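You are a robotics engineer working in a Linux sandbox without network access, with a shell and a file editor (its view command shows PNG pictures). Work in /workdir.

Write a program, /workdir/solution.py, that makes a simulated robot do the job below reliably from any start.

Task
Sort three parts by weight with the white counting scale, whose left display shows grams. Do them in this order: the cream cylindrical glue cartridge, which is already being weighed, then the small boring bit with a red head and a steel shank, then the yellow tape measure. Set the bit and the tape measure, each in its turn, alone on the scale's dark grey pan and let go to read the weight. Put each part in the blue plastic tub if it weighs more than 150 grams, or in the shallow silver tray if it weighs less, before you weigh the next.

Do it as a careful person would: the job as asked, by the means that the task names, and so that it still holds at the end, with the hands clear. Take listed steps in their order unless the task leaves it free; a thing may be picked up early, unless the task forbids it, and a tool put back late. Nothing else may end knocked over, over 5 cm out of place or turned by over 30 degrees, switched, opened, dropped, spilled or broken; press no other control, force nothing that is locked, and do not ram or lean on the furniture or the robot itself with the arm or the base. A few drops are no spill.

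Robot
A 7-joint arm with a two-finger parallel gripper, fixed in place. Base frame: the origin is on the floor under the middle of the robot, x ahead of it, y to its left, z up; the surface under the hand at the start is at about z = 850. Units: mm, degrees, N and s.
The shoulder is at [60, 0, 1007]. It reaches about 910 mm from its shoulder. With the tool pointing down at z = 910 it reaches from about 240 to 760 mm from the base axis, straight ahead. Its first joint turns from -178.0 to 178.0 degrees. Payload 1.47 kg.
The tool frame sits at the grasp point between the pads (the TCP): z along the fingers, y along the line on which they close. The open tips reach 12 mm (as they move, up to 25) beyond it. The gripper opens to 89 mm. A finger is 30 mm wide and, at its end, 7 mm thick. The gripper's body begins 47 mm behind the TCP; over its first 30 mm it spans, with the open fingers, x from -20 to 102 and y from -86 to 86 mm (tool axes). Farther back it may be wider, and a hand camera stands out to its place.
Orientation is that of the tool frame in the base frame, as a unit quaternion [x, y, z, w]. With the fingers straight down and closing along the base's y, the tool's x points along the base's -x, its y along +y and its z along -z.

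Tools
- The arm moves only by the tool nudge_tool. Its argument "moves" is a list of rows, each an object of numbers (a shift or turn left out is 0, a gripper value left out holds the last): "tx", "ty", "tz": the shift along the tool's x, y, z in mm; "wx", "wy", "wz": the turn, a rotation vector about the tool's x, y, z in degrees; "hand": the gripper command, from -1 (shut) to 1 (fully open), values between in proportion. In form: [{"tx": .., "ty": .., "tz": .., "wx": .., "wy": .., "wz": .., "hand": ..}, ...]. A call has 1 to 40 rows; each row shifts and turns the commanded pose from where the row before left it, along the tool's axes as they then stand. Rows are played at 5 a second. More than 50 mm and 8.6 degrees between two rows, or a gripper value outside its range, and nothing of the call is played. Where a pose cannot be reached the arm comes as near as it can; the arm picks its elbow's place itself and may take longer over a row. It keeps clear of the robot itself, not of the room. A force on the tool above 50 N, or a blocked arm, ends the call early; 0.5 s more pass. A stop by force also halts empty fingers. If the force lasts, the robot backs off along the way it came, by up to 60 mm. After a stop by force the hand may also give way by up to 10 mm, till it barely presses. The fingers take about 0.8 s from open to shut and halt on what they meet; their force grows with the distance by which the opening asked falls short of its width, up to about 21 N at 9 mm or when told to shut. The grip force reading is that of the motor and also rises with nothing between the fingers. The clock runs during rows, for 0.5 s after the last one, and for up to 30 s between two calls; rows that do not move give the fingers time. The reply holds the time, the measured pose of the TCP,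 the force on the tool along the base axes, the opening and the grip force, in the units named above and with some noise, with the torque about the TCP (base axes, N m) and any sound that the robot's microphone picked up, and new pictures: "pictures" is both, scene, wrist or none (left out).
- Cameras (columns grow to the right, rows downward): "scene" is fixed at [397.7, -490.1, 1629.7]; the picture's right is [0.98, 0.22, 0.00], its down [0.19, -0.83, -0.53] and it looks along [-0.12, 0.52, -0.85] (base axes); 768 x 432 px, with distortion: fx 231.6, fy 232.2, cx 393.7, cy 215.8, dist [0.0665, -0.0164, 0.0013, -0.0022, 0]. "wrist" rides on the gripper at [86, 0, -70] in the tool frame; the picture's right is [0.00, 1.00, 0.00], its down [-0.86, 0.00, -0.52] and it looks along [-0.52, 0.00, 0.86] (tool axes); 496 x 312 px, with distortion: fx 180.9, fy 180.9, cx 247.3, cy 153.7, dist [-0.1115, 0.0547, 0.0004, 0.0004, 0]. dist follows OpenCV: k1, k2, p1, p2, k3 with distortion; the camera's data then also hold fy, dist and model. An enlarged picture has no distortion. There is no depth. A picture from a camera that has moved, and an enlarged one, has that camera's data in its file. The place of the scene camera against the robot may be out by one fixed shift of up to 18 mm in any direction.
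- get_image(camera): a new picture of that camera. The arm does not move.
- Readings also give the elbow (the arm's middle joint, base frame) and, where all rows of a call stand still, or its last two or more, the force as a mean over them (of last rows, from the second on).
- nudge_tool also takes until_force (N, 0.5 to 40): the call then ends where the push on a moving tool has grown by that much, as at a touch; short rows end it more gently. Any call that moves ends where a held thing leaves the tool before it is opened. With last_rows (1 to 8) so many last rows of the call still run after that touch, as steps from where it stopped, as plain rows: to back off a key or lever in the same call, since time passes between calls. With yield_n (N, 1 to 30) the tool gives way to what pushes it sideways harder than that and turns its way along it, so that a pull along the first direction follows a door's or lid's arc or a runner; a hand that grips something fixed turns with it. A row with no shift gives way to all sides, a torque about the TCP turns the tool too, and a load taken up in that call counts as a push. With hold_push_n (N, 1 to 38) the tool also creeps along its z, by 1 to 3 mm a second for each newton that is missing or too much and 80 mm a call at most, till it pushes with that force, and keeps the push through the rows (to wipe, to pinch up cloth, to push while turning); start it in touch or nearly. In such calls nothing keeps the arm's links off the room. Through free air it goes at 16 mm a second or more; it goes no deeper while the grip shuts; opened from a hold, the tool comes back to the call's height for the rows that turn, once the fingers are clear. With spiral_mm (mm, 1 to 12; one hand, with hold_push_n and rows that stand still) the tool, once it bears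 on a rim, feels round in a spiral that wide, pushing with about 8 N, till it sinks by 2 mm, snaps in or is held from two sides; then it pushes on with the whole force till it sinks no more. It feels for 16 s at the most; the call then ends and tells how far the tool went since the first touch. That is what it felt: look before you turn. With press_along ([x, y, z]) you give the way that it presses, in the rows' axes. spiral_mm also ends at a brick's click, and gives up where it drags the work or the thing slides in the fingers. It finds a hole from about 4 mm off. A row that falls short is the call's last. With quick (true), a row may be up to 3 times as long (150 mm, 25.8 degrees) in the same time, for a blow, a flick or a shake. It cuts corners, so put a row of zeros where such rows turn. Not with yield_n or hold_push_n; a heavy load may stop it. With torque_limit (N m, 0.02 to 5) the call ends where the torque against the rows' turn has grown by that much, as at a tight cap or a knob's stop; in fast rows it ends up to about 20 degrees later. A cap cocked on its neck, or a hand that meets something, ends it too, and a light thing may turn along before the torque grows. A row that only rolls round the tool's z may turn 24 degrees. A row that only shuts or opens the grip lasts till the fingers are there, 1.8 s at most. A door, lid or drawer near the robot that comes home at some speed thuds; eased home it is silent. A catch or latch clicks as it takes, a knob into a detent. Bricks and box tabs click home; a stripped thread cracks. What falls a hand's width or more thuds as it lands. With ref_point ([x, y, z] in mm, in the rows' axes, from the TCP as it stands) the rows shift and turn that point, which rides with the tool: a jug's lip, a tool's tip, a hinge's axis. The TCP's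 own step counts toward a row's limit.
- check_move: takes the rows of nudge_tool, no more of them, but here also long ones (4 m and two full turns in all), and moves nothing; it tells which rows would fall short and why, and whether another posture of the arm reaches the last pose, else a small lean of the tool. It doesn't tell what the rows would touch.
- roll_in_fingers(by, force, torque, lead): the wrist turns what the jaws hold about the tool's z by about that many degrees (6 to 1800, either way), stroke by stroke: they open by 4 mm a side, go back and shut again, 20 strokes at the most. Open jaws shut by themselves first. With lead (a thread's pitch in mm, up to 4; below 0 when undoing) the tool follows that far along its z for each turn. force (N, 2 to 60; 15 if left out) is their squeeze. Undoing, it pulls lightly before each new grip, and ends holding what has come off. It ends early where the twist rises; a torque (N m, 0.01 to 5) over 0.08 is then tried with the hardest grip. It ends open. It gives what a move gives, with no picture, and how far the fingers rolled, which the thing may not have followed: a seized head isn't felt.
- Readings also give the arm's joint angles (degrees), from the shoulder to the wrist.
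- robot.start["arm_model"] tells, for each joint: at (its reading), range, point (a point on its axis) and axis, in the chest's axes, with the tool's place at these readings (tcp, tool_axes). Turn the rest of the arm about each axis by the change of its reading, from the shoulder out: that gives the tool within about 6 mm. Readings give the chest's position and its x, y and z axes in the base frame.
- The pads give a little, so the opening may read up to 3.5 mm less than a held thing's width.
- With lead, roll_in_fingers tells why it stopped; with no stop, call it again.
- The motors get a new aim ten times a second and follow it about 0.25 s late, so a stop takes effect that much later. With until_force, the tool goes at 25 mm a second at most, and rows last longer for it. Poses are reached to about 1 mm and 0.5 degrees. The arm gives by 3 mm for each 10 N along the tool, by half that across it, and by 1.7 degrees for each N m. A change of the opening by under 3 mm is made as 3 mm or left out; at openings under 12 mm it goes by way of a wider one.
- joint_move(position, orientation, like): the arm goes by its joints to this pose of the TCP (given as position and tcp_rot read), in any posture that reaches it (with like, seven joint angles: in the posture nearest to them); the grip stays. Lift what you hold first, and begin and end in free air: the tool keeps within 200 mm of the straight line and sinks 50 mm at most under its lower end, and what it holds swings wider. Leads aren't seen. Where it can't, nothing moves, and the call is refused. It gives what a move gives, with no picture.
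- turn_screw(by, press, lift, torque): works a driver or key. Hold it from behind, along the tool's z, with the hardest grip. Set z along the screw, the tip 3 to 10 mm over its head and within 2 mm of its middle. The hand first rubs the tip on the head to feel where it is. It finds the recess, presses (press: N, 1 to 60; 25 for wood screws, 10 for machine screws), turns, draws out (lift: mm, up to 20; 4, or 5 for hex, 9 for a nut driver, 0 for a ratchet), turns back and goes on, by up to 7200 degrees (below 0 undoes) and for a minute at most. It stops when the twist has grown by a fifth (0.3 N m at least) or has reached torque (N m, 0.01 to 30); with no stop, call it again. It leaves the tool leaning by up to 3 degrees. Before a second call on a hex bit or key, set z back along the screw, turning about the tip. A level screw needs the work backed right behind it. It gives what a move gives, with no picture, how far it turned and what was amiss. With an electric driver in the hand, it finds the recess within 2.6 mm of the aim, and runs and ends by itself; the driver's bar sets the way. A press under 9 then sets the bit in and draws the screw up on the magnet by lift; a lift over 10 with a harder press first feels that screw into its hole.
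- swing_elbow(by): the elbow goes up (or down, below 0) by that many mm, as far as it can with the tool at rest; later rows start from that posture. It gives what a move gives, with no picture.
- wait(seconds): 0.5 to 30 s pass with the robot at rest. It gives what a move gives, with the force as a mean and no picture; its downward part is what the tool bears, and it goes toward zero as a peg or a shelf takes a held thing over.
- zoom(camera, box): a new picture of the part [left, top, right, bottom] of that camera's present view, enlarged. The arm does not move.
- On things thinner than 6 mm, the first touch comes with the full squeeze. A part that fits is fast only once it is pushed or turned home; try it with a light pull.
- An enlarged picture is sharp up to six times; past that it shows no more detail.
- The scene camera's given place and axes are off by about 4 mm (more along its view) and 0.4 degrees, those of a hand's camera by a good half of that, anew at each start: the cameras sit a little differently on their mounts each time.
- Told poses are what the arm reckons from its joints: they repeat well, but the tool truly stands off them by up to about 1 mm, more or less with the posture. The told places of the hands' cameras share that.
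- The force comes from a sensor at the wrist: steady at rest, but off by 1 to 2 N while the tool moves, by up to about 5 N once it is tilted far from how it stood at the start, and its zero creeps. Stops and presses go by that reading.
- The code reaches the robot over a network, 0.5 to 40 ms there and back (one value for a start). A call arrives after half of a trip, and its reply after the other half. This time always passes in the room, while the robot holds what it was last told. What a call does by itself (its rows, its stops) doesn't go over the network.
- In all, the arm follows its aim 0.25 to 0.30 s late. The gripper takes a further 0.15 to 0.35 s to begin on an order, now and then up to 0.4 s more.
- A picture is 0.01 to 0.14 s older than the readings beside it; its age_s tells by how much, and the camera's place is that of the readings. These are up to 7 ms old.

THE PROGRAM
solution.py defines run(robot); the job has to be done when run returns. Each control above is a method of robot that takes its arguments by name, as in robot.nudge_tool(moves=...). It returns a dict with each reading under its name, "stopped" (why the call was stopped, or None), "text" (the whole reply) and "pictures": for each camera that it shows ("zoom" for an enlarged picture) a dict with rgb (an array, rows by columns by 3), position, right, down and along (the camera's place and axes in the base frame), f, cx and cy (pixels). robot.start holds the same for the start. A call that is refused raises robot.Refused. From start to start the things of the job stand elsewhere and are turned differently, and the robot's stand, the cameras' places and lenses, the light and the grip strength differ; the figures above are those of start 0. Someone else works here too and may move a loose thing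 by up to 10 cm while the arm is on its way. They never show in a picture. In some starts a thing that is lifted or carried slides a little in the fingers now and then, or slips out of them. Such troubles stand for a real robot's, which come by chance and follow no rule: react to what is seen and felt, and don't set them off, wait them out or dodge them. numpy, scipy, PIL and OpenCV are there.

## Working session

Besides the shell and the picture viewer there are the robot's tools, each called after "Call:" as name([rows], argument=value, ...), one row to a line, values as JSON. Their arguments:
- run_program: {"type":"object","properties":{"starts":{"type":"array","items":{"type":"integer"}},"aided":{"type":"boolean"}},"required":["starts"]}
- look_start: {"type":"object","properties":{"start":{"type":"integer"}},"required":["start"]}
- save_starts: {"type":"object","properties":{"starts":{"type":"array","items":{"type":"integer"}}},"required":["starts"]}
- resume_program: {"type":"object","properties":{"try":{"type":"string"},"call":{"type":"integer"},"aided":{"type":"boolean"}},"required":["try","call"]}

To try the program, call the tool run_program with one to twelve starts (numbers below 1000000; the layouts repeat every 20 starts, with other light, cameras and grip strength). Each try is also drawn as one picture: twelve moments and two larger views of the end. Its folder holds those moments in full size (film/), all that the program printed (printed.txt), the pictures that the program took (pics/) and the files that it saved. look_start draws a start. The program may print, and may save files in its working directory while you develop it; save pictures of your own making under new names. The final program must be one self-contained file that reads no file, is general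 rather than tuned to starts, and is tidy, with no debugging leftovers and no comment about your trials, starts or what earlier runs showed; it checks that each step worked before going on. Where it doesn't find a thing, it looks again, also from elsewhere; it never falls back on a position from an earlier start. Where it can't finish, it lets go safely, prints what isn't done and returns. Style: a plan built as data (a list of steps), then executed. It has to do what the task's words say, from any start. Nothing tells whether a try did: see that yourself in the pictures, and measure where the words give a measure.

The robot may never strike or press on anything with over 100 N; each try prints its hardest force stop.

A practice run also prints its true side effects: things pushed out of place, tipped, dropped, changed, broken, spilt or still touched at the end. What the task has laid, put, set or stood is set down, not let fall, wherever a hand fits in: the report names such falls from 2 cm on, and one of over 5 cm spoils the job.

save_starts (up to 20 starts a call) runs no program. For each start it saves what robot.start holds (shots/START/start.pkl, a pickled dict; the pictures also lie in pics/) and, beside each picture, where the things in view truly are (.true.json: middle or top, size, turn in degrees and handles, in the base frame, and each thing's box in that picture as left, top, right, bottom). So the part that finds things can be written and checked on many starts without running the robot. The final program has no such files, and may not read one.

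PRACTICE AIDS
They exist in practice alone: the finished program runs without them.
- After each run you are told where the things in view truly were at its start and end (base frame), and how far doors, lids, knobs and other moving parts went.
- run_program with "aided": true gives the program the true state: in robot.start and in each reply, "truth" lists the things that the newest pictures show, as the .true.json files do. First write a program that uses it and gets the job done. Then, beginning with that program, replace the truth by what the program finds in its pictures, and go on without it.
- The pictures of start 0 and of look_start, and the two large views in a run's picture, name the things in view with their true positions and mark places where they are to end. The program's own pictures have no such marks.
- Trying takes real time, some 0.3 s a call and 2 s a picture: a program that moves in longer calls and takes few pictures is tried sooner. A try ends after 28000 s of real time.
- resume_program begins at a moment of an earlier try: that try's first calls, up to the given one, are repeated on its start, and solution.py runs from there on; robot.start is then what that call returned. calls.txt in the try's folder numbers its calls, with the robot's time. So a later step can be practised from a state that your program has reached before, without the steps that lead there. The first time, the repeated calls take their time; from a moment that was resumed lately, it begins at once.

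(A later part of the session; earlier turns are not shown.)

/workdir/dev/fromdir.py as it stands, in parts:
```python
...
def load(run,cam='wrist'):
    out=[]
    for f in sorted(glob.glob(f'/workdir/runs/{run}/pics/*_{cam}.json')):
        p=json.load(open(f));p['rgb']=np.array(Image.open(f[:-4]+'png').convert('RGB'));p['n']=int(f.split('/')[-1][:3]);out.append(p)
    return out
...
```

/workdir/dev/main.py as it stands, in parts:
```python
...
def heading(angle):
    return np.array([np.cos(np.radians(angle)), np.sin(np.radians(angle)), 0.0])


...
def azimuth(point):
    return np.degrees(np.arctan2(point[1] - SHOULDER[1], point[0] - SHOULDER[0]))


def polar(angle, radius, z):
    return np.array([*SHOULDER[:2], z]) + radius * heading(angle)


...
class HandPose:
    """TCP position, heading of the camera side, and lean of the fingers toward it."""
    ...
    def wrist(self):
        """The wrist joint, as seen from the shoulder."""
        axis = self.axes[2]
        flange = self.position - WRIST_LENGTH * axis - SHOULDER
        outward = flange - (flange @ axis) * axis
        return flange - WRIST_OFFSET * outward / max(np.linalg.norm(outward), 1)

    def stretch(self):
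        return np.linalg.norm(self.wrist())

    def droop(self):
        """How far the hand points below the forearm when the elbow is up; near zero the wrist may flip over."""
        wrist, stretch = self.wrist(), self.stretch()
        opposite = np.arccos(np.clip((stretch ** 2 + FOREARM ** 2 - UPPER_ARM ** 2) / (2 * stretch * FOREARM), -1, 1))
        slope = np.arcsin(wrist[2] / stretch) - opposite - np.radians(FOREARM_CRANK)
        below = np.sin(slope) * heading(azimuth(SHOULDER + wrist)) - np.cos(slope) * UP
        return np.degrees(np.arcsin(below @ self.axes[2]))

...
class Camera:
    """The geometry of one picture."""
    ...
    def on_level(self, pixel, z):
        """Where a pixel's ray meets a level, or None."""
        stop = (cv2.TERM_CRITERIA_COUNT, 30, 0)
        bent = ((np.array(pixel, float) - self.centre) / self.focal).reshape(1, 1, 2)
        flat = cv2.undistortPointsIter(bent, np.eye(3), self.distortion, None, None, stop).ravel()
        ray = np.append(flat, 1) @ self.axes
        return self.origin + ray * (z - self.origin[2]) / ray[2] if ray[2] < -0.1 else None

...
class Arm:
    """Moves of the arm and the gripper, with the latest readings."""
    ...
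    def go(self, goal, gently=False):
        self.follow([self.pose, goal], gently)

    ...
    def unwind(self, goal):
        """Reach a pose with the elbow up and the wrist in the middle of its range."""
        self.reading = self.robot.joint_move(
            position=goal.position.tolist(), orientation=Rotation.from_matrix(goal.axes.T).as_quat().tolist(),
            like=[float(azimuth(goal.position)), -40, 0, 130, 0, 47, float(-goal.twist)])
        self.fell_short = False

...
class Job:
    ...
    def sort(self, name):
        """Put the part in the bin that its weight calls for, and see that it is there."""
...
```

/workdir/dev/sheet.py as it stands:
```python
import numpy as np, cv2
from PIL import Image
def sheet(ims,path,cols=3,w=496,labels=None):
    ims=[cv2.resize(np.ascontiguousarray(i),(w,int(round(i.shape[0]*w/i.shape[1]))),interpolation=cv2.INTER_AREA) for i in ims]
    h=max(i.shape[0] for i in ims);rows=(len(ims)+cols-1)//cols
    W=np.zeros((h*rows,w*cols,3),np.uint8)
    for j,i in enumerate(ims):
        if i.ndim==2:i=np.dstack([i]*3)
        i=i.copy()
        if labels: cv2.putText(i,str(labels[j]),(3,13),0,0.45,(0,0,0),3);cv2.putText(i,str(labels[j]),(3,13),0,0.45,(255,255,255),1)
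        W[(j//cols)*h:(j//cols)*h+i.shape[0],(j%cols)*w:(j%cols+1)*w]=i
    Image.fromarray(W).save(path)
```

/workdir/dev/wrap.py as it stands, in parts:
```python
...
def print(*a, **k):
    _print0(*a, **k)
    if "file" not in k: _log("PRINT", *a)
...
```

```bash
cd /workdir; grep -n '#' runs/011_start6/log.txt | head -40 | cut -c1-200; ls -d runs/*_start6
```

```text
2:   #1 joint_move rows=0 uf=None t=4.2 p=[ 345.1 -307.9 1189.9] w=88.8 F=[-0.2 -0.1  1.7] j=[-108, -54, 34, 128, 50, 66, -37]  
3:   #2 nudge_tool rows=5 uf=None t=5.8 p=[ 346.1 -308.1 1189.7] w=88.8 F=[-0.2 -0.1  1.5] j=[-108, -53, 34, 128, 50, 66, -37]  
4:   #3 get_image
5:   #4 nudge_tool rows=9 uf=None t=8.2 p=[ 447.4 -161.3 1191.4] w=88.8 F=[-0.1 -1.3  2.6] j=[-92, -59, 36, 127, 57, 73, -41]  
6:   #5 get_image
7:   #6 nudge_tool rows=9 uf=None t=10.6 p=[ 479.3   15.1 1190.3] w=88.8 F=[-0.3 -1.5  2.7] j=[-76, -64, 37, 126, 64, 80, -45]  
8:   #7 get_image
9:   #8 nudge_tool rows=9 uf=None t=13.0 p=[ 434.1  188.  1190.5] w=88.8 F=[-0.1 -1.9  2.4] j=[-72, -77, 34, 124, 77, 101, -51]  
10:   #9 get_image
11:   #10 nudge_tool rows=9 uf=None t=15.4 p=[ 322.4  327.3 1189.8] w=88.8 F=[ 0.1 -1.6  2.2] j=[-67, -89, 27, 124, 90, 121, -53]  
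12:   #11 get_image
18:   #12 nudge_tool rows=20 uf=None t=24.1 p=[ 380.2  188.6 1029.9] w=88.8 F=[-0.3  0.3  0. ] j=[-67, -68, 56, 120, 53, 107, -175]  
21:   #13 nudge_tool rows=1 uf=None t=24.9 p=[ 380.3  188.7 1030. ] w=88.8 F=[-0.3  0.3 -0.1] j=[-67, -68, 56, 120, 53, 107, -175]  
22:   #14 nudge_tool rows=5 uf=None t=26.4 p=[ 380.3  188.7 1030.1] w=88.8 F=[-0.3  0.3 -0.1] j=[-67, -68, 56, 120, 53, 107, -175]  
23:   #15 nudge_tool rows=1 uf=None t=27.2 p=[ 380.3  188.7 1030. ] w=88.8 F=[-0.3  0.3 -0.1] j=[-67, -68, 56, 120, 53, 107, -175]  
24:   #16 wait rows=0 uf=None t=29.2 p=[ 380.3  188.7 1030. ] w=88.8 F=[-0.3  0.3 -0.1] j=[-67, -68, 56, 120, 53, 107, -175]  
26:   #17 nudge_tool rows=5 uf=None t=30.0 p=[ 380.3  188.7 1030. ] w=88.8 F=[-0.3  0.3 -0.1] j=[-67, -68, 56, 120, 53, 107, -175]  
29:   #18 nudge_tool rows=1 uf=None t=30.8 p=[ 380.3  188.7 1030.1] w=88.8 F=[-0.2  0.3 -0.1] j=[-67, -68, 56, 120, 53, 107, -175]  
30:   #19 nudge_tool rows=5 uf=None t=32.4 p=[ 380.3  188.7 1030. ] w=88.8 F=[-0.3  0.3 -0. ] j=[-67, -68, 56, 120, 53, 107, -175]  
31:   #20 nudge_tool rows=1 uf=None t=33.1 p=[ 380.3  188.7 1030. ] w=88.8 F=[-0.3  0.3 -0.1] j=[-67, -68, 56, 120, 53, 107, -175]  
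32:   #21 wait rows=0 uf=None t=35.1 p=[ 380.3  188.7 1030. ] w=88.8 F=[-0.3  0.3 -0.1] j=[-67, -68, 56, 120, 53, 107, -175]  
34:   #22 nudge_tool rows=5 uf=None t=35.9 p=[ 380.3  188.7 1030.1] w=88.8 F=[-0.3  0.5 -0.1] j=[-67, -68, 56, 120, 53, 107, -175]  
37:   #23 nudge_tool rows=1 uf=None t=36.7 p=[ 380.3  188.7 1030. ] w=88.8 F=[-0.3  0.4 -0.1] j=[-67, -68, 56, 120, 53, 107, -175]  
38:   #24 nudge_tool rows=5 uf=None t=38.3 p=[ 380.3  188.7 1030. ] w=88.8 F=[-0.2  0.4 -0.1] j=[-67, -68, 56, 120, 53, 107, -175]  
39:   #25 nudge_tool rows=1 uf=None t=39.0 p=[ 380.3  188.7 1030. ] w=88.8 F=[-0.2  0.4 -0.1] j=[-67, -68, 56, 120, 53, 107, -175]  
40:   #26 wait rows=0 uf=None t=41.1 p=[ 380.3  188.7 1030. ] w=88.8 F=[-0.2  0.4 -0.1] j=[-67, -68, 56, 120, 53, 107, -175]  
42:   #27 nudge_tool rows=5 uf=None t=41.9 p=[ 380.3  188.7 1030. ] w=88.8 F=[-0.2  0.4 -0.1] j=[-67, -68, 56, 120, 53, 107, -175]  
45:   #28 nudge_tool rows=1 uf=None t=42.6 p=[ 380.3  188.7 1030. ] w=88.8 F=[-0.2  0.4 -0.1] j=[-67, -68, 56, 120, 53, 107, -175]  
46:   #29 nudge_tool rows=5 uf=None t=44.2 p=[ 380.3  188.7 1030. ] w=88.8 F=[-0.3  0.5 -0.1] j=[-67, -68, 56, 120, 53, 107, -175]  
47:   #30 nudge_tool rows=1 uf=None t=45.0 p=[ 380.3  188.7 1030. ] w=88.8 F=[-0.3  0.4 -0.1] j=[-67, -68, 56, 120, 53, 107, -175]  
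48:   #31 wait rows=0 uf=None t=47.0 p=[ 380.3  188.7 1030. ] w=88.8 F=[-0.3  0.5 -0.1] j=[-67, -68, 56, 120, 53, 107, -175]  
50:   #32 nudge_tool rows=5 uf=None t=47.8 p=[ 380.3  188.7 1030.1] w=88.8 F=[-0.3  0.5 -0.1] j=[-67, -68, 56, 120, 53, 107, -175]  
53:   #33 nudge_tool rows=1 uf=None t=48.5 p=[ 380.3  188.7 1030. ] w=88.8 F=[-0.3  0.4 -0.1] j=[-67, -68, 56, 120, 53, 107, -175]  
54:   #34 nudge_tool rows=5 uf=None t=50.1 p=[ 380.3  188.7 1030. ] w=88.8 F=[-0.3  0.4 -0.1] j=[-67, -68, 56, 120, 53, 107, -175]  
55:   #35 nudge_tool rows=1 uf=None t=50.9 p=[ 380.3  188.7 1030. ] w=88.8 F=[-0.3  0.4 -0.1] j=[-67, -68, 56, 120, 53, 107, -175]  
56:   #36 wait rows=0 uf=None t=52.9 p=[ 380.3  188.7 1030. ] w=88.8 F=[-0.3  0.4 -0.1] j=[-67, -68, 56, 120, 53, 107, -175]  
58:   #37 nudge_tool rows=5 uf=None t=53.7 p=[ 380.3  188.7 1030. ] w=88.8 F=[-0.4  0.4  0. ] j=[-67, -68, 56, 120, 53, 107, -175]  
61:   #38 nudge_tool rows=1 uf=None t=54.4 p=[ 380.3  188.7 1030. ] w=88.8 F=[-0.3  0.4 -0.1] j=[-67, -68, 56, 120, 53, 107, -175]  
62:   #39 nudge_tool rows=5 uf=None t=56.0 p=[ 380.3  188.7 1030. ] w=88.8 F=[-0.2  0.4 -0.1] j=[-67, -68, 56, 120, 53, 107, -175]  
63:   #40 nudge_tool rows=1 uf=None t=56.8 p=[ 380.3  188.7 1030. ] w=88.8 F=[-0.3  0.4 -0.1] j=[-67, -68, 56, 120, 53, 107, -175]  
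runs/011_start6
runs/031_start6
```

```bash
cd /workdir; cat > dev/probe_stand.py <<'E'


def run(robot):
    from PIL import Image
    arm = Arm(robot)
    ims = []
    arm.unwind(HandPose(polar(0, 500, 1200), 0, 20))
    for az in (-60, 60):
        try:
            arm.go(HandPose(polar(az / 2, 480, 1220), az / 2, 0))
            arm.go(HandPose(polar(az, 420, 1220), az, -10))
            arm.go(HandPose(polar(az, 330, 1240), az, -38))
        except Setback as e:
            print("setback", e, arm.reading.get("out of reach, approached as far as the arm can"))
        print(az, arm.reading["position"], arm.reading["joint angles"], arm.reading["elbow"])
        ims.append(robot.get_image(camera="wrist")["pictures"]["wrist"]["rgb"])
        try:
            arm.go(HandPose(polar(az, 420, 1220), az, -10))
            arm.go(HandPose(polar(az / 2, 480, 1220), az / 2, 0))
            arm.go(HandPose(polar(0, 480, 1220), 0, 0))
        except Setback as e:
            print("setback", e)
    Image.fromarray(np.hstack(ims)[::-1, ::-1]).save("stand.png")
E
cat dev/main.py dev/probe_stand.py > solution.py
```

```text
(no output)
```

Call:
run_program(starts=[1107,6,1003], aided=true)

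```text
start 1107: the program ran to its end; ended at 34 s after 15 calls; force stops 0; side effects: none; picture: runs/032_start1107/film.png
truly, at the start (base frame, mm): glue cartridge middle [719.0, 187.0, 966.0], turned 71.0 degrees; picking tub middle [670.0, -180.0, 885.0], turned -180.0 degrees; hinge boring bit middle [414.0, 109.0, 881.0], turned -2.0 degrees; scale pan top [690.0, 100.0, 936.0], turned -90.0 degrees; drip tray middle [595.0, -451.0, 870.0], turned 85.0 degrees; tape measure middle [491.0, -113.0, 867.0], turned 0.0 degrees; piece weight dial middle [438.0, 0.0, 895.0], turned to -0.0 degrees (shut -60.0, open 60.0); scale pan middle [690.0, 100.0, 930.0], slid to 0.2 (shut -2.0, open 8.0); tare button middle [490.0, 190.0, 944.0], slid to -0.0 (shut 0.0, open 4.0); counting scale middle [650.0, 100.0, 894.0], turned -90.0 degrees
truly, at the end (base frame, mm): glue cartridge middle [719.0, 187.0, 966.0], turned 71.0 degrees; picking tub middle [670.0, -180.0, 885.0], turned -180.0 degrees; hinge boring bit middle [414.0, 109.0, 881.0], turned -2.0 degrees; scale pan top [690.0, 100.0, 936.0], turned -90.0 degrees; drip tray middle [595.0, -451.0, 870.0], turned 85.0 degrees; tape measure middle [491.0, -113.0, 867.0], turned 0.0 degrees; tare button middle [490.0, 190.0, 944.0], slid to -0.0 (shut 0.0, open 4.0); piece weight dial middle [438.0, 0.0, 895.0], turned to -0.0 degrees (shut -60.0, open 60.0); scale pan middle [690.0, 100.0, 930.0], slid to 0.2 (shut -2.0, open 8.0); counting scale middle [650.0, 100.0, 894.0], turned -90.0 degrees; cam connector middle [916.0, 119.0, 1371.0], turned -167.0 degrees; third bottom right small parts cabinet drawer middle [965.0, 5.0, 1309.0], slid to 0.0 (shut 0.0, open 125.0); third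 bottom third small parts cabinet drawer middle [965.0, 102.0, 1309.0], slid to 0.0 (shut 0.0, open 125.0)
truly, parts that move: piece weight dial turns from -60 (shut) to 60 (open) degrees: -0 at the start, -0 to -0 on the way, -0 at the end; scale pan slides from -2 (shut) to 8 (open) mm: 0.2 at the start, 0.2 to 0.2 on the way, 0.2 at the end; tare button slides from 0 (shut) to 4 (open) mm: -0 at the start, -0 to -0 on the way, -0 at the end; third bottom right small parts cabinet drawer slides from 0 (shut) to 125 (open) mm: 0 at the start, 0 to 0 on the way, 0 at the end; third bottom third small parts cabinet drawer slides from 0 (shut) to 125 (open) mm: 0 at the start, 0 to 0 on the way, 0 at the end; third third right small parts cabinet drawer slides from 0 (shut) to 125 (open) mm: 0 at the start, 0 to 0 on the way, 0 at the end; print button slides from 0 (shut) to 4 (open) mm: -0 at the start, -0 to -0 on the way, -0 at the end; printer lid turns from 0 (shut) to 95 (open) degrees: -0 at the start, -0 to -0 on the way, -0 at the end
-60 [225.0, -285.3, 1240.8] [-42.3, 20.1, -27.9, 46.4, 3.9, 153.0, -8.9] [149.9, -115.1, 1266.2]
60 [225.2, 285.1, 1240.5] [40.2, 20.4, 31.5, 46.7, -4.8, 152.9, 10.0] [151.7, 114.3, 1265.9]

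start 6: the program ran to its end; ended at 34 s after 15 calls; force stops 0; side effects: none; picture: runs/032_start6/film.png
truly, at the start (base frame, mm): glue cartridge middle [741.0, 191.0, 966.0], turned -136.0 degrees; picking tub middle [674.0, -165.0, 885.0], turned 12.0 degrees; hinge boring bit middle [492.0, 523.0, 881.0], turned -44.0 degrees; scale pan top [740.0, 150.0, 936.0], turned -90.0 degrees; drip tray middle [570.0, -503.0, 870.0], turned 171.0 degrees; tape measure middle [464.0, -320.0, 867.0], turned 27.0 degrees; tare button middle [540.0, 240.0, 944.0], slid to -0.0 (shut 0.0, open 4.0); piece weight dial middle [488.0, 50.0, 895.0], turned to -0.0 degrees (shut -60.0, open 60.0)
truly, at the end (base frame, mm): glue cartridge middle [741.0, 191.0, 966.0], turned -136.0 degrees; picking tub middle [674.0, -165.0, 885.0], turned 12.0 degrees; hinge boring bit middle [492.0, 523.0, 881.0], turned -44.0 degrees; scale pan top [740.0, 150.0, 936.0], turned -90.0 degrees; drip tray middle [570.0, -503.0, 870.0], turned 171.0 degrees; tape measure middle [464.0, -320.0, 867.0], turned 27.0 degrees; piece weight dial middle [488.0, 50.0, 895.0], turned to -0.0 degrees (shut -60.0, open 60.0); tare button middle [540.0, 240.0, 944.0], slid to -0.0 (shut 0.0, open 4.0); scale pan middle [740.0, 150.0, 930.0], slid to 0.2 (shut -2.0, open 8.0); counting scale middle [700.0, 150.0, 894.0], turned -90.0 degrees
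truly, parts that move: tare button slides from 0 (shut) to 4 (open) mm: -0 at the start, -0 to -0 on the way, -0 at the end; piece weight dial turns from -60 (shut) to 60 (open) degrees: -0 at the start, -0 to -0 on the way, -0 at the end; scale pan slides from -2 (shut) to 8 (open) mm: 0.2 at the start, 0.2 to 0.2 on the way, 0.2 at the end; print button slides from 0 (shut) to 4 (open) mm: -0 at the start, -0 to -0 on the way, -0 at the end
-60 [225.1, -285.2, 1240.4] [-39.8, 20.3, -32.2, 46.8, 5.1, 152.8, -10.3] [152.0, -113.1, 1266.0]
60 [224.8, 286.4, 1240.5] [43.0, 20.5, 28.0, 45.9, -4.5, 153.3, 9.3] [150.1, 118.0, 1265.1]

start 1003: the program ran to its end; ended at 34 s after 15 calls; force stops 0; side effects: none; picture: runs/032_start1003/film.png
truly, at the start (base frame, mm): glue cartridge middle [692.0, 232.0, 966.0], turned -167.0 degrees; picking tub middle [720.0, -130.0, 885.0], turned -180.0 degrees; hinge boring bit middle [469.0, 433.0, 881.0], turned -89.0 degrees; scale pan top [740.0, 150.0, 936.0], turned -90.0 degrees; drip tray middle [607.0, -365.0, 870.0], turned -152.0 degrees; tape measure middle [435.0, -50.0, 867.0], turned 85.0 degrees; piece weight dial middle [488.0, 50.0, 895.0], turned to -0.0 degrees (shut -60.0, open 60.0)
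truly, at the end (base frame, mm): glue cartridge middle [692.0, 232.0, 966.0], turned -167.0 degrees; picking tub middle [720.0, -130.0, 885.0], turned -180.0 degrees; hinge boring bit middle [469.0, 433.0, 881.0], turned -89.0 degrees; scale pan top [740.0, 150.0, 936.0], turned -90.0 degrees; drip tray middle [607.0, -365.0, 870.0], turned -152.0 degrees; tape measure middle [435.0, -50.0, 867.0], turned 85.0 degrees; piece weight dial middle [488.0, 50.0, 895.0], turned to -0.0 degrees (shut -60.0, open 60.0); tare button middle [540.0, 240.0, 944.0], slid to -0.0 (shut 0.0, open 4.0); scale pan middle [740.0, 150.0, 930.0], slid to 0.2 (shut -2.0, open 8.0); counting scale middle [700.0, 150.0, 894.0], turned -90.0 degrees
truly, parts that move: piece weight dial turns from -60 (shut) to 60 (open) degrees: -0 at the start, -0 to -0 on the way, -0 at the end; tare button slides from 0 (shut) to 4 (open) mm: -0 at the start, -0 to -0 on the way, -0 at the end; scale pan slides from -2 (shut) to 8 (open) mm: 0.2 at the start, 0.2 to 0.2 on the way, 0.2 at the end; print button slides from 0 (shut) to 4 (open) mm: -0 at the start, -0 to -0 on the way, -0 at the end
-60 [224.7, -285.6, 1240.4] [-42.3, 20.0, -28.4, 46.7, 4.3, 152.9, -9.2] [150.1, -115.2, 1266.1]
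60 [225.3, 285.8, 1239.7] [40.3, 20.1, 31.2, 47.1, -4.7, 152.5, 9.9] [150.8, 113.2, 1266.9]
```

```bash
cd /workdir; python - <<'E'
from PIL import Image
ims=[Image.open(f'runs/032_start{n}/stand.png') for n in (1107,6,1003)]
W=Image.new('RGB',(992,936))
for i,m in enumerate(ims): W.paste(m,(0,312*i))
W=W.resize((1240,1170)); W.save('/tmp/stands.png')
E
```

```text
(no output)
```

View /tmp/stands.png

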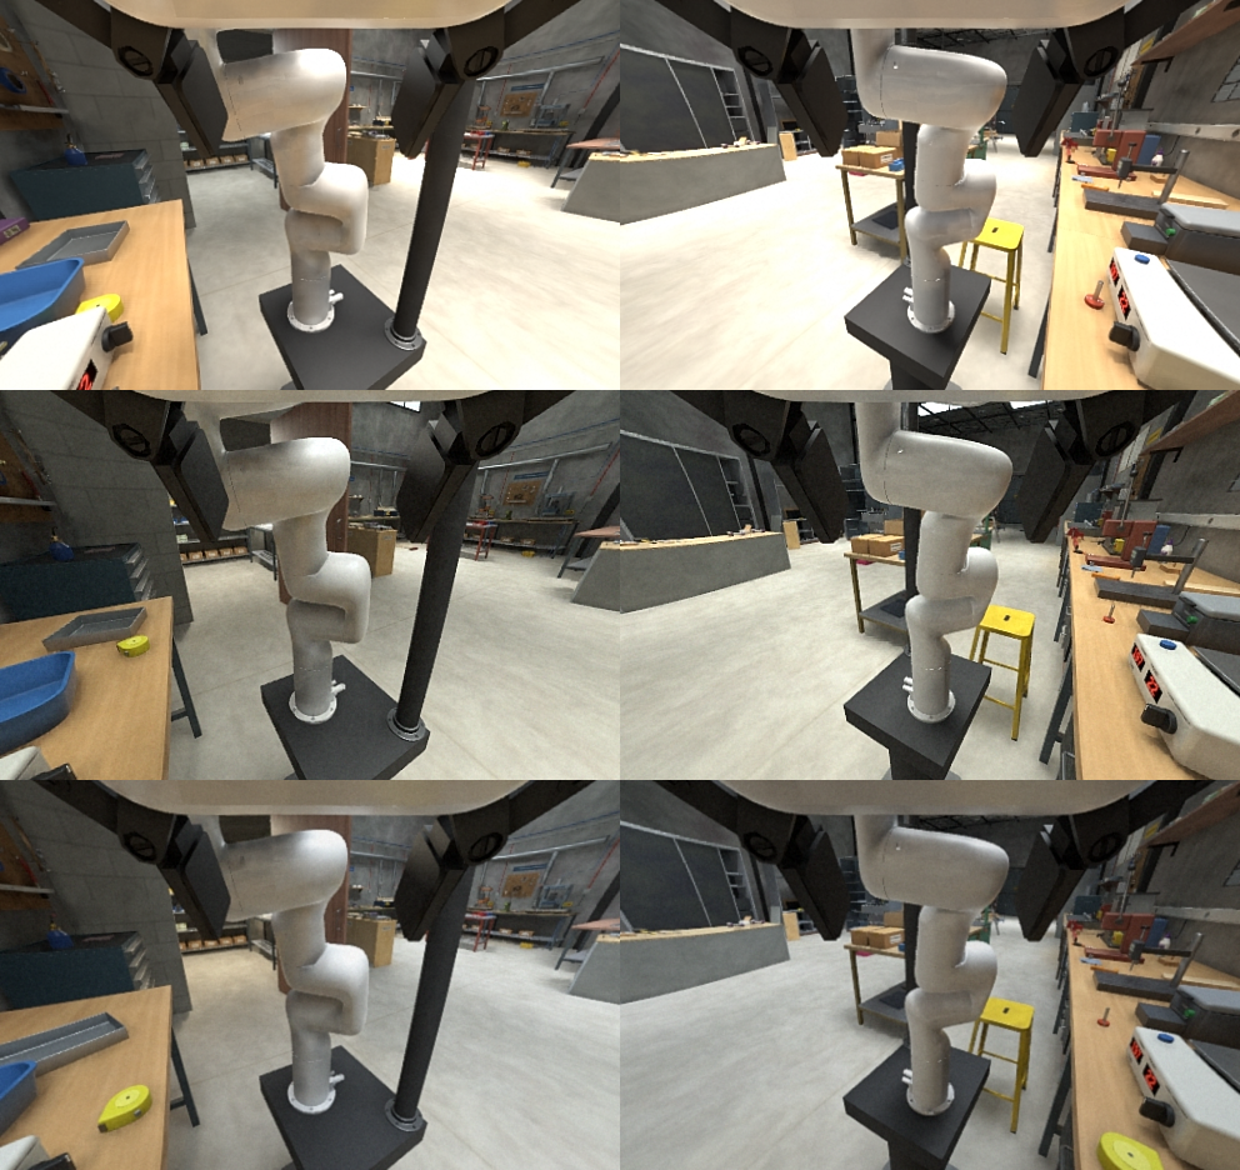

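```bash
cd /workdir; ls runs/032_start1107/pics; cat dev/fromdir.py | head -30; cat dev/kin.py | head -60; python - <<'E'
import sys,json,glob,pickle,numpy as np
sys.path.insert(0,'dev')
import main as M
from PIL import Image
for n,row in ((1107,0),(6,1),(1003,2)):
    fs=sorted(glob.glob(f'runs/032_start{n}/pics/*_wrist.json'))
    j=json.load(open(fs[-1])); j['rgb']=np.array(Image.open(fs[-1][:-4]+'png').convert('RGB'))
    c=M.Camera(j)
    for name,(u,v) in (('mast',(404,335+ (0 if n!=6 else 2))),('arm base',(311,316))):
        px=(495-u/1.25, 311-v/1.25)
        print(n,name,c.on_level(px,745))
E
```

```text
000_scene.json
000_scene.png
000_wrist.json
000_wrist.png
006_wrist.json
006_wrist.png
016_wrist.json
016_wrist.png
import json,glob,numpy as np,main as M,cv2
from PIL import Image
from sheet import sheet
np.set_printoptions(precision=2,suppress=True,linewidth=200)
def load(run,cam='wrist'):
    out=[]
    for f in sorted(glob.glob(f'/workdir/runs/{run}/pics/*_{cam}.json')):
        p=json.load(open(f));p['rgb']=np.array(Image.open(f[:-4]+'png').convert('RGB'));p['n']=int(f.split('/')[-1][:3]);out.append(p)
    return out
def hand_of(p):
    r,d,a=(np.array(p[k]) for k in('right','down','along'))
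    c,s=np.cos(np.radians(31)),np.sin(np.radians(31))
    z=a*c-d*s;x=-a*s-d*c;y=r
    pos=np.array(p['position'])-86*x+70*z
    return M.HandPose(pos,np.degrees(np.arctan2(y[0],-y[1])),np.degrees(np.arctan2(x[2],-z[2])))
def view(p,wood,opening=89):
    h=hand_of(p);return M.View(p,wood,[h.carry(b) for b in M.finger_blocks(opening)])
def survey(run):
    P=load(run);wood=M.wood_chroma(P[0]['rgb']);V=[view(p,wood) for p in P[:6]]
    B=M.Bench();B.find_top(V);ok=[B.find_station(n,V) for n in M.STATIONS]
    mount=B.calibrate(V)
    for v in V:B.carve(v)
    return P,wood,V,B,mount
import numpy as np, pickle
from scipy.spatial.transform import Rotation as Rot
np.set_printoptions(precision=2,suppress=True,linewidth=200)
s=pickle.load(open('/workdir/shots/0/start.pkl','rb'))
m=s['arm_model']
def fk(q,m=m):
    R=np.eye(3);t=np.zeros(3);pts=[];axs=[]
    for p,a,d in zip(m['point'],m['axis'],np.radians(np.array(q)-m['at'])):
        p=np.array(p);a=np.array(a)/np.linalg.norm(a)
        pts.append(R@p+t);axs.append(R@a)
        Rj=Rot.from_rotvec(a*d).as_matrix()
        t=t+R@(p-Rj@p);R=R@Rj
    return R@np.array(m['tcp'])+t,R@np.array(m['tool_axes']).T,np.array(pts),np.array(axs)
if __name__=='__main__':
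    print(*fk([0]*7),sep='\n')
    for i in range(1,20,3):
        s=pickle.load(open(f'/workdir/shots/{i}/start.pkl','rb'))
        print(fk(s['joint angles'])[0]+[0,0,1007],s['position'])
    for q in ([0,20,0,84,0,70,0],[0,40,0,60,0,70,0]):
        print(*fk(q),sep='\n')
1107 mast [-99.77503616 178.97898652 745.        ]
1107 arm base [ 64.83225398  15.52403559 745.        ]
6 mast [-92.63231376 180.66771082 745.        ]
6 arm base [ 66.47550311  12.42183826 745.        ]
1003 mast [-97.01829682 181.38798647 745.        ]
1003 arm base [ 66.80246605  18.33752239 745.        ]
```

```bash
cd /workdir; cat > dev/t_mast.py <<'E'
import sys,glob,pickle,numpy as np,re
sys.path.insert(0,'/workdir/dev')
import main as M
from scipy.spatial.transform import Rotation
np.set_printoptions(precision=0,suppress=True,linewidth=200)
MAST=np.array([-110,172.])
def pose(rep):
    x,y,z=Rotation.from_quat(rep['tcp_rot']).as_matrix().T
    return M.HandPose(np.array(rep['position'],float),np.degrees(np.arctan2(y[0],-y[1])),np.degrees(np.arctan2(x[2],-z[2])))
def elbow(p):
    w,d=p.wrist(),p.stretch()
    e=np.arcsin(w[2]/d)+np.arccos(np.clip((d*d+M.UPPER_ARM**2-M.FOREARM**2)/(2*d*M.UPPER_ARM),-1,1))
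    return M.SHOULDER+M.UPPER_ARM*(np.cos(e)*M.heading(M.azimuth(M.SHOULDER+w))+np.sin(e)*M.UP), M.UPPER_ARM*np.cos(e)
if __name__=='__main__':
    out=[];back=[]
    for f in sorted(glob.glob('/workdir/runs/0[123]*/rec.pkl')):
        run=f.split('/')[-2]
        if run<sys.argv[1]: continue
        r=pickle.load(open(f,'rb'))
        for x in r:
            rep=x['rep']
            if x['name'] not in('nudge_tool',) or x['n']<12: continue
            p=pose(rep); e=np.array(rep['elbow']); m,rad=elbow(p)
            d=np.linalg.norm(e[:2]-MAST)
            out.append((d,run,x['n'],e,m,p)); back.append((rad,run,x['n'],p))
    out.sort(key=lambda o:o[0])
    seen=set()
    for d,run,n,e,m,p in out:
        if (run,) in seen: continue
        seen.add((run,))
        if len(seen)>22: break
        print(round(d),run,n,e,m,p.position,round(p.twist),round(p.pitch))
    back.sort(key=lambda o:o[0]); seen=set()
    for rad,run,n,p in back:
        if run in seen: continue
        seen.add(run)
        if len(seen)>16: break
        print('back',round(rad),run,n,p.position,round(M.azimuth(p.position)),round(p.twist),round(p.pitch))
    for r,pitch,z in ((420,40,1190),(460,40,1190),(480,40,1190),(450,30,1190),(440,25,1190),(460,35,1190),(480,35,1170),(500,40,1190)):
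        p=M.HandPose(M.polar(0,r,z),0,pitch); print(r,pitch,z,round(elbow(p)[1]),round(p.droop()),round(p.stretch()))
E
python dev/t_mast.py 015
```

```text
89 017_start86 156 [ -36.  123. 1260.] [ -74.   54. 1268.] [ 448. -158. 1190.] 0 40
97 019_start99 67 [ -62.   88. 1264.] [  71.   34. 1303.] [359. 319. 963.] -71 45
98 016_start65 169 [ -88.   77. 1254.] [  23.  -48. 1299.] [ 281.  290. 1021.] -133 0
103 015_start65 159 [ -85.   72. 1257.] [  23.  -48. 1299.] [ 282.  290. 1019.] -133 0
104 017_start83 190 [ -58.   82. 1267.] [ -71.   55. 1269.] [ 447. -163. 1190.] 0 40
104 015_start78 153 [ -81.   72. 1259.] [ -76.   81. 1259.] [ 365. -181.  975.] 0 25
104 030_start1038 17 [ -63.   79. 1266.] [  13.  -42. 1298.] [ 332.  239. 1021.] -133 0
105 017_start84 108 [ -79.   72. 1260.] [ -18.  -54. 1290.] [ 332.  190. 1022.] -133 0
105 017_start87 17 [ -65.   77. 1266.] [  11.  -43. 1298.] [ 330.  239. 1021.] -133 0
106 030_start1112 74 [ -80.   71. 1260.] [  25.  -46. 1299.] [ 284.  292. 1020.] -133 0
106 017_start89 89 [-103.   66. 1247.] [-111.   24. 1250.] [370. -45. 985.] -1 15
106 016_start71 220 [ -62.   77. 1267.] [ -66.   68. 1268.] [ 428. -201. 1191.] 0 40
106 018_start85 99 [ -71.   73. 1264.] [ -74.   -3. 1273.] [339.   6. 929.] -133 0
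107 030_start1104 17 [ -79.   70. 1261.] [ -20.  -55. 1289.] [ 331.  186. 1020.] -133 0
107 019_start96 117 [ -77.   70. 1262.] [ -63.   89. 1263.] [ 329. -194.  987.] 0 15
107 019_start105 108 [ -71.   72. 1265.] [ -73.   -2. 1274.] [341.   4. 929.] -133 0
108 017_start88 144 [ -63.   75. 1267.] [  12.  -43. 1298.] [ 330.  240. 1022.] -133 0
109 017_start81 109 [ -63.   74. 1267.] [  10.  -43. 1298.] [ 332.  236. 1021.] -133 0
109 017_start82 17 [ -62.   74. 1268.] [  11.  -42. 1298.] [ 333.  237. 1021.] -133 0
109 030_start431 98 [-104.   63. 1247.] [  -9.  -73. 1288.] [ 284.  238. 1020.] -133 0
115 019_start97 17 [-104.   57. 1249.] [  -9.  -74. 1287.] [ 282.  238. 1020.] -133 0
115 030_start1071 17 [-102.   57. 1250.] [  -7.  -72. 1288.] [ 284.  240. 1020.] -133 0
back -258 015_start65 141 [ 244.  179. 1046.] 44 0 25
back -258 017_start85 99 [ 247.  179. 1048.] 44 0 26
back -258 018_start85 96 [ 246.  180. 1046.] 44 0 25
back -257 020_start45 89 [ 247. -179. 1046.] -44 0 25
back -257 016_start65 143 [ 246. -179. 1048.] -44 0 25
back -256 019_start105 103 [ 247.  180. 1045.] 44 0 25
back -256 018_start45 106 [ 247.  180. 1048.] 44 0 25
back -216 019_start91 87 [ 302. -124.  986.] -27 0 15
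back -214 030_start1071 104 [ 305. -124.  986.] -27 0 15
back -213 016_start71 131 [ 305. -124.  986.] -27 0 15
back -212 030_start431 197 [ 306. -123.  985.] -26 -1 15
back -212 015_start71 150 [ 306. -124.  985.] -27 0 15
back -194 019_start96 131 [ 365. -121.  994.] -22 0 25
back -189 017_start80 15 [ 284.   77. 1020.] 19 109 0
back -173 017_start89 89 [370. -45. 985.] -8 -1 15
back -171 019_start97 106 [ 282.  126. 1019.] 30 98 0
420 40 1190 -143 47 382
460 40 1190 -105 45 404
480 40 1190 -86 44 417
450 30 1190 -83 59 444
440 25 1190 -74 66 460
460 35 1190 -90 52 427
480 35 1170 -73 48 424
500 40 1190 -66 43 430
```

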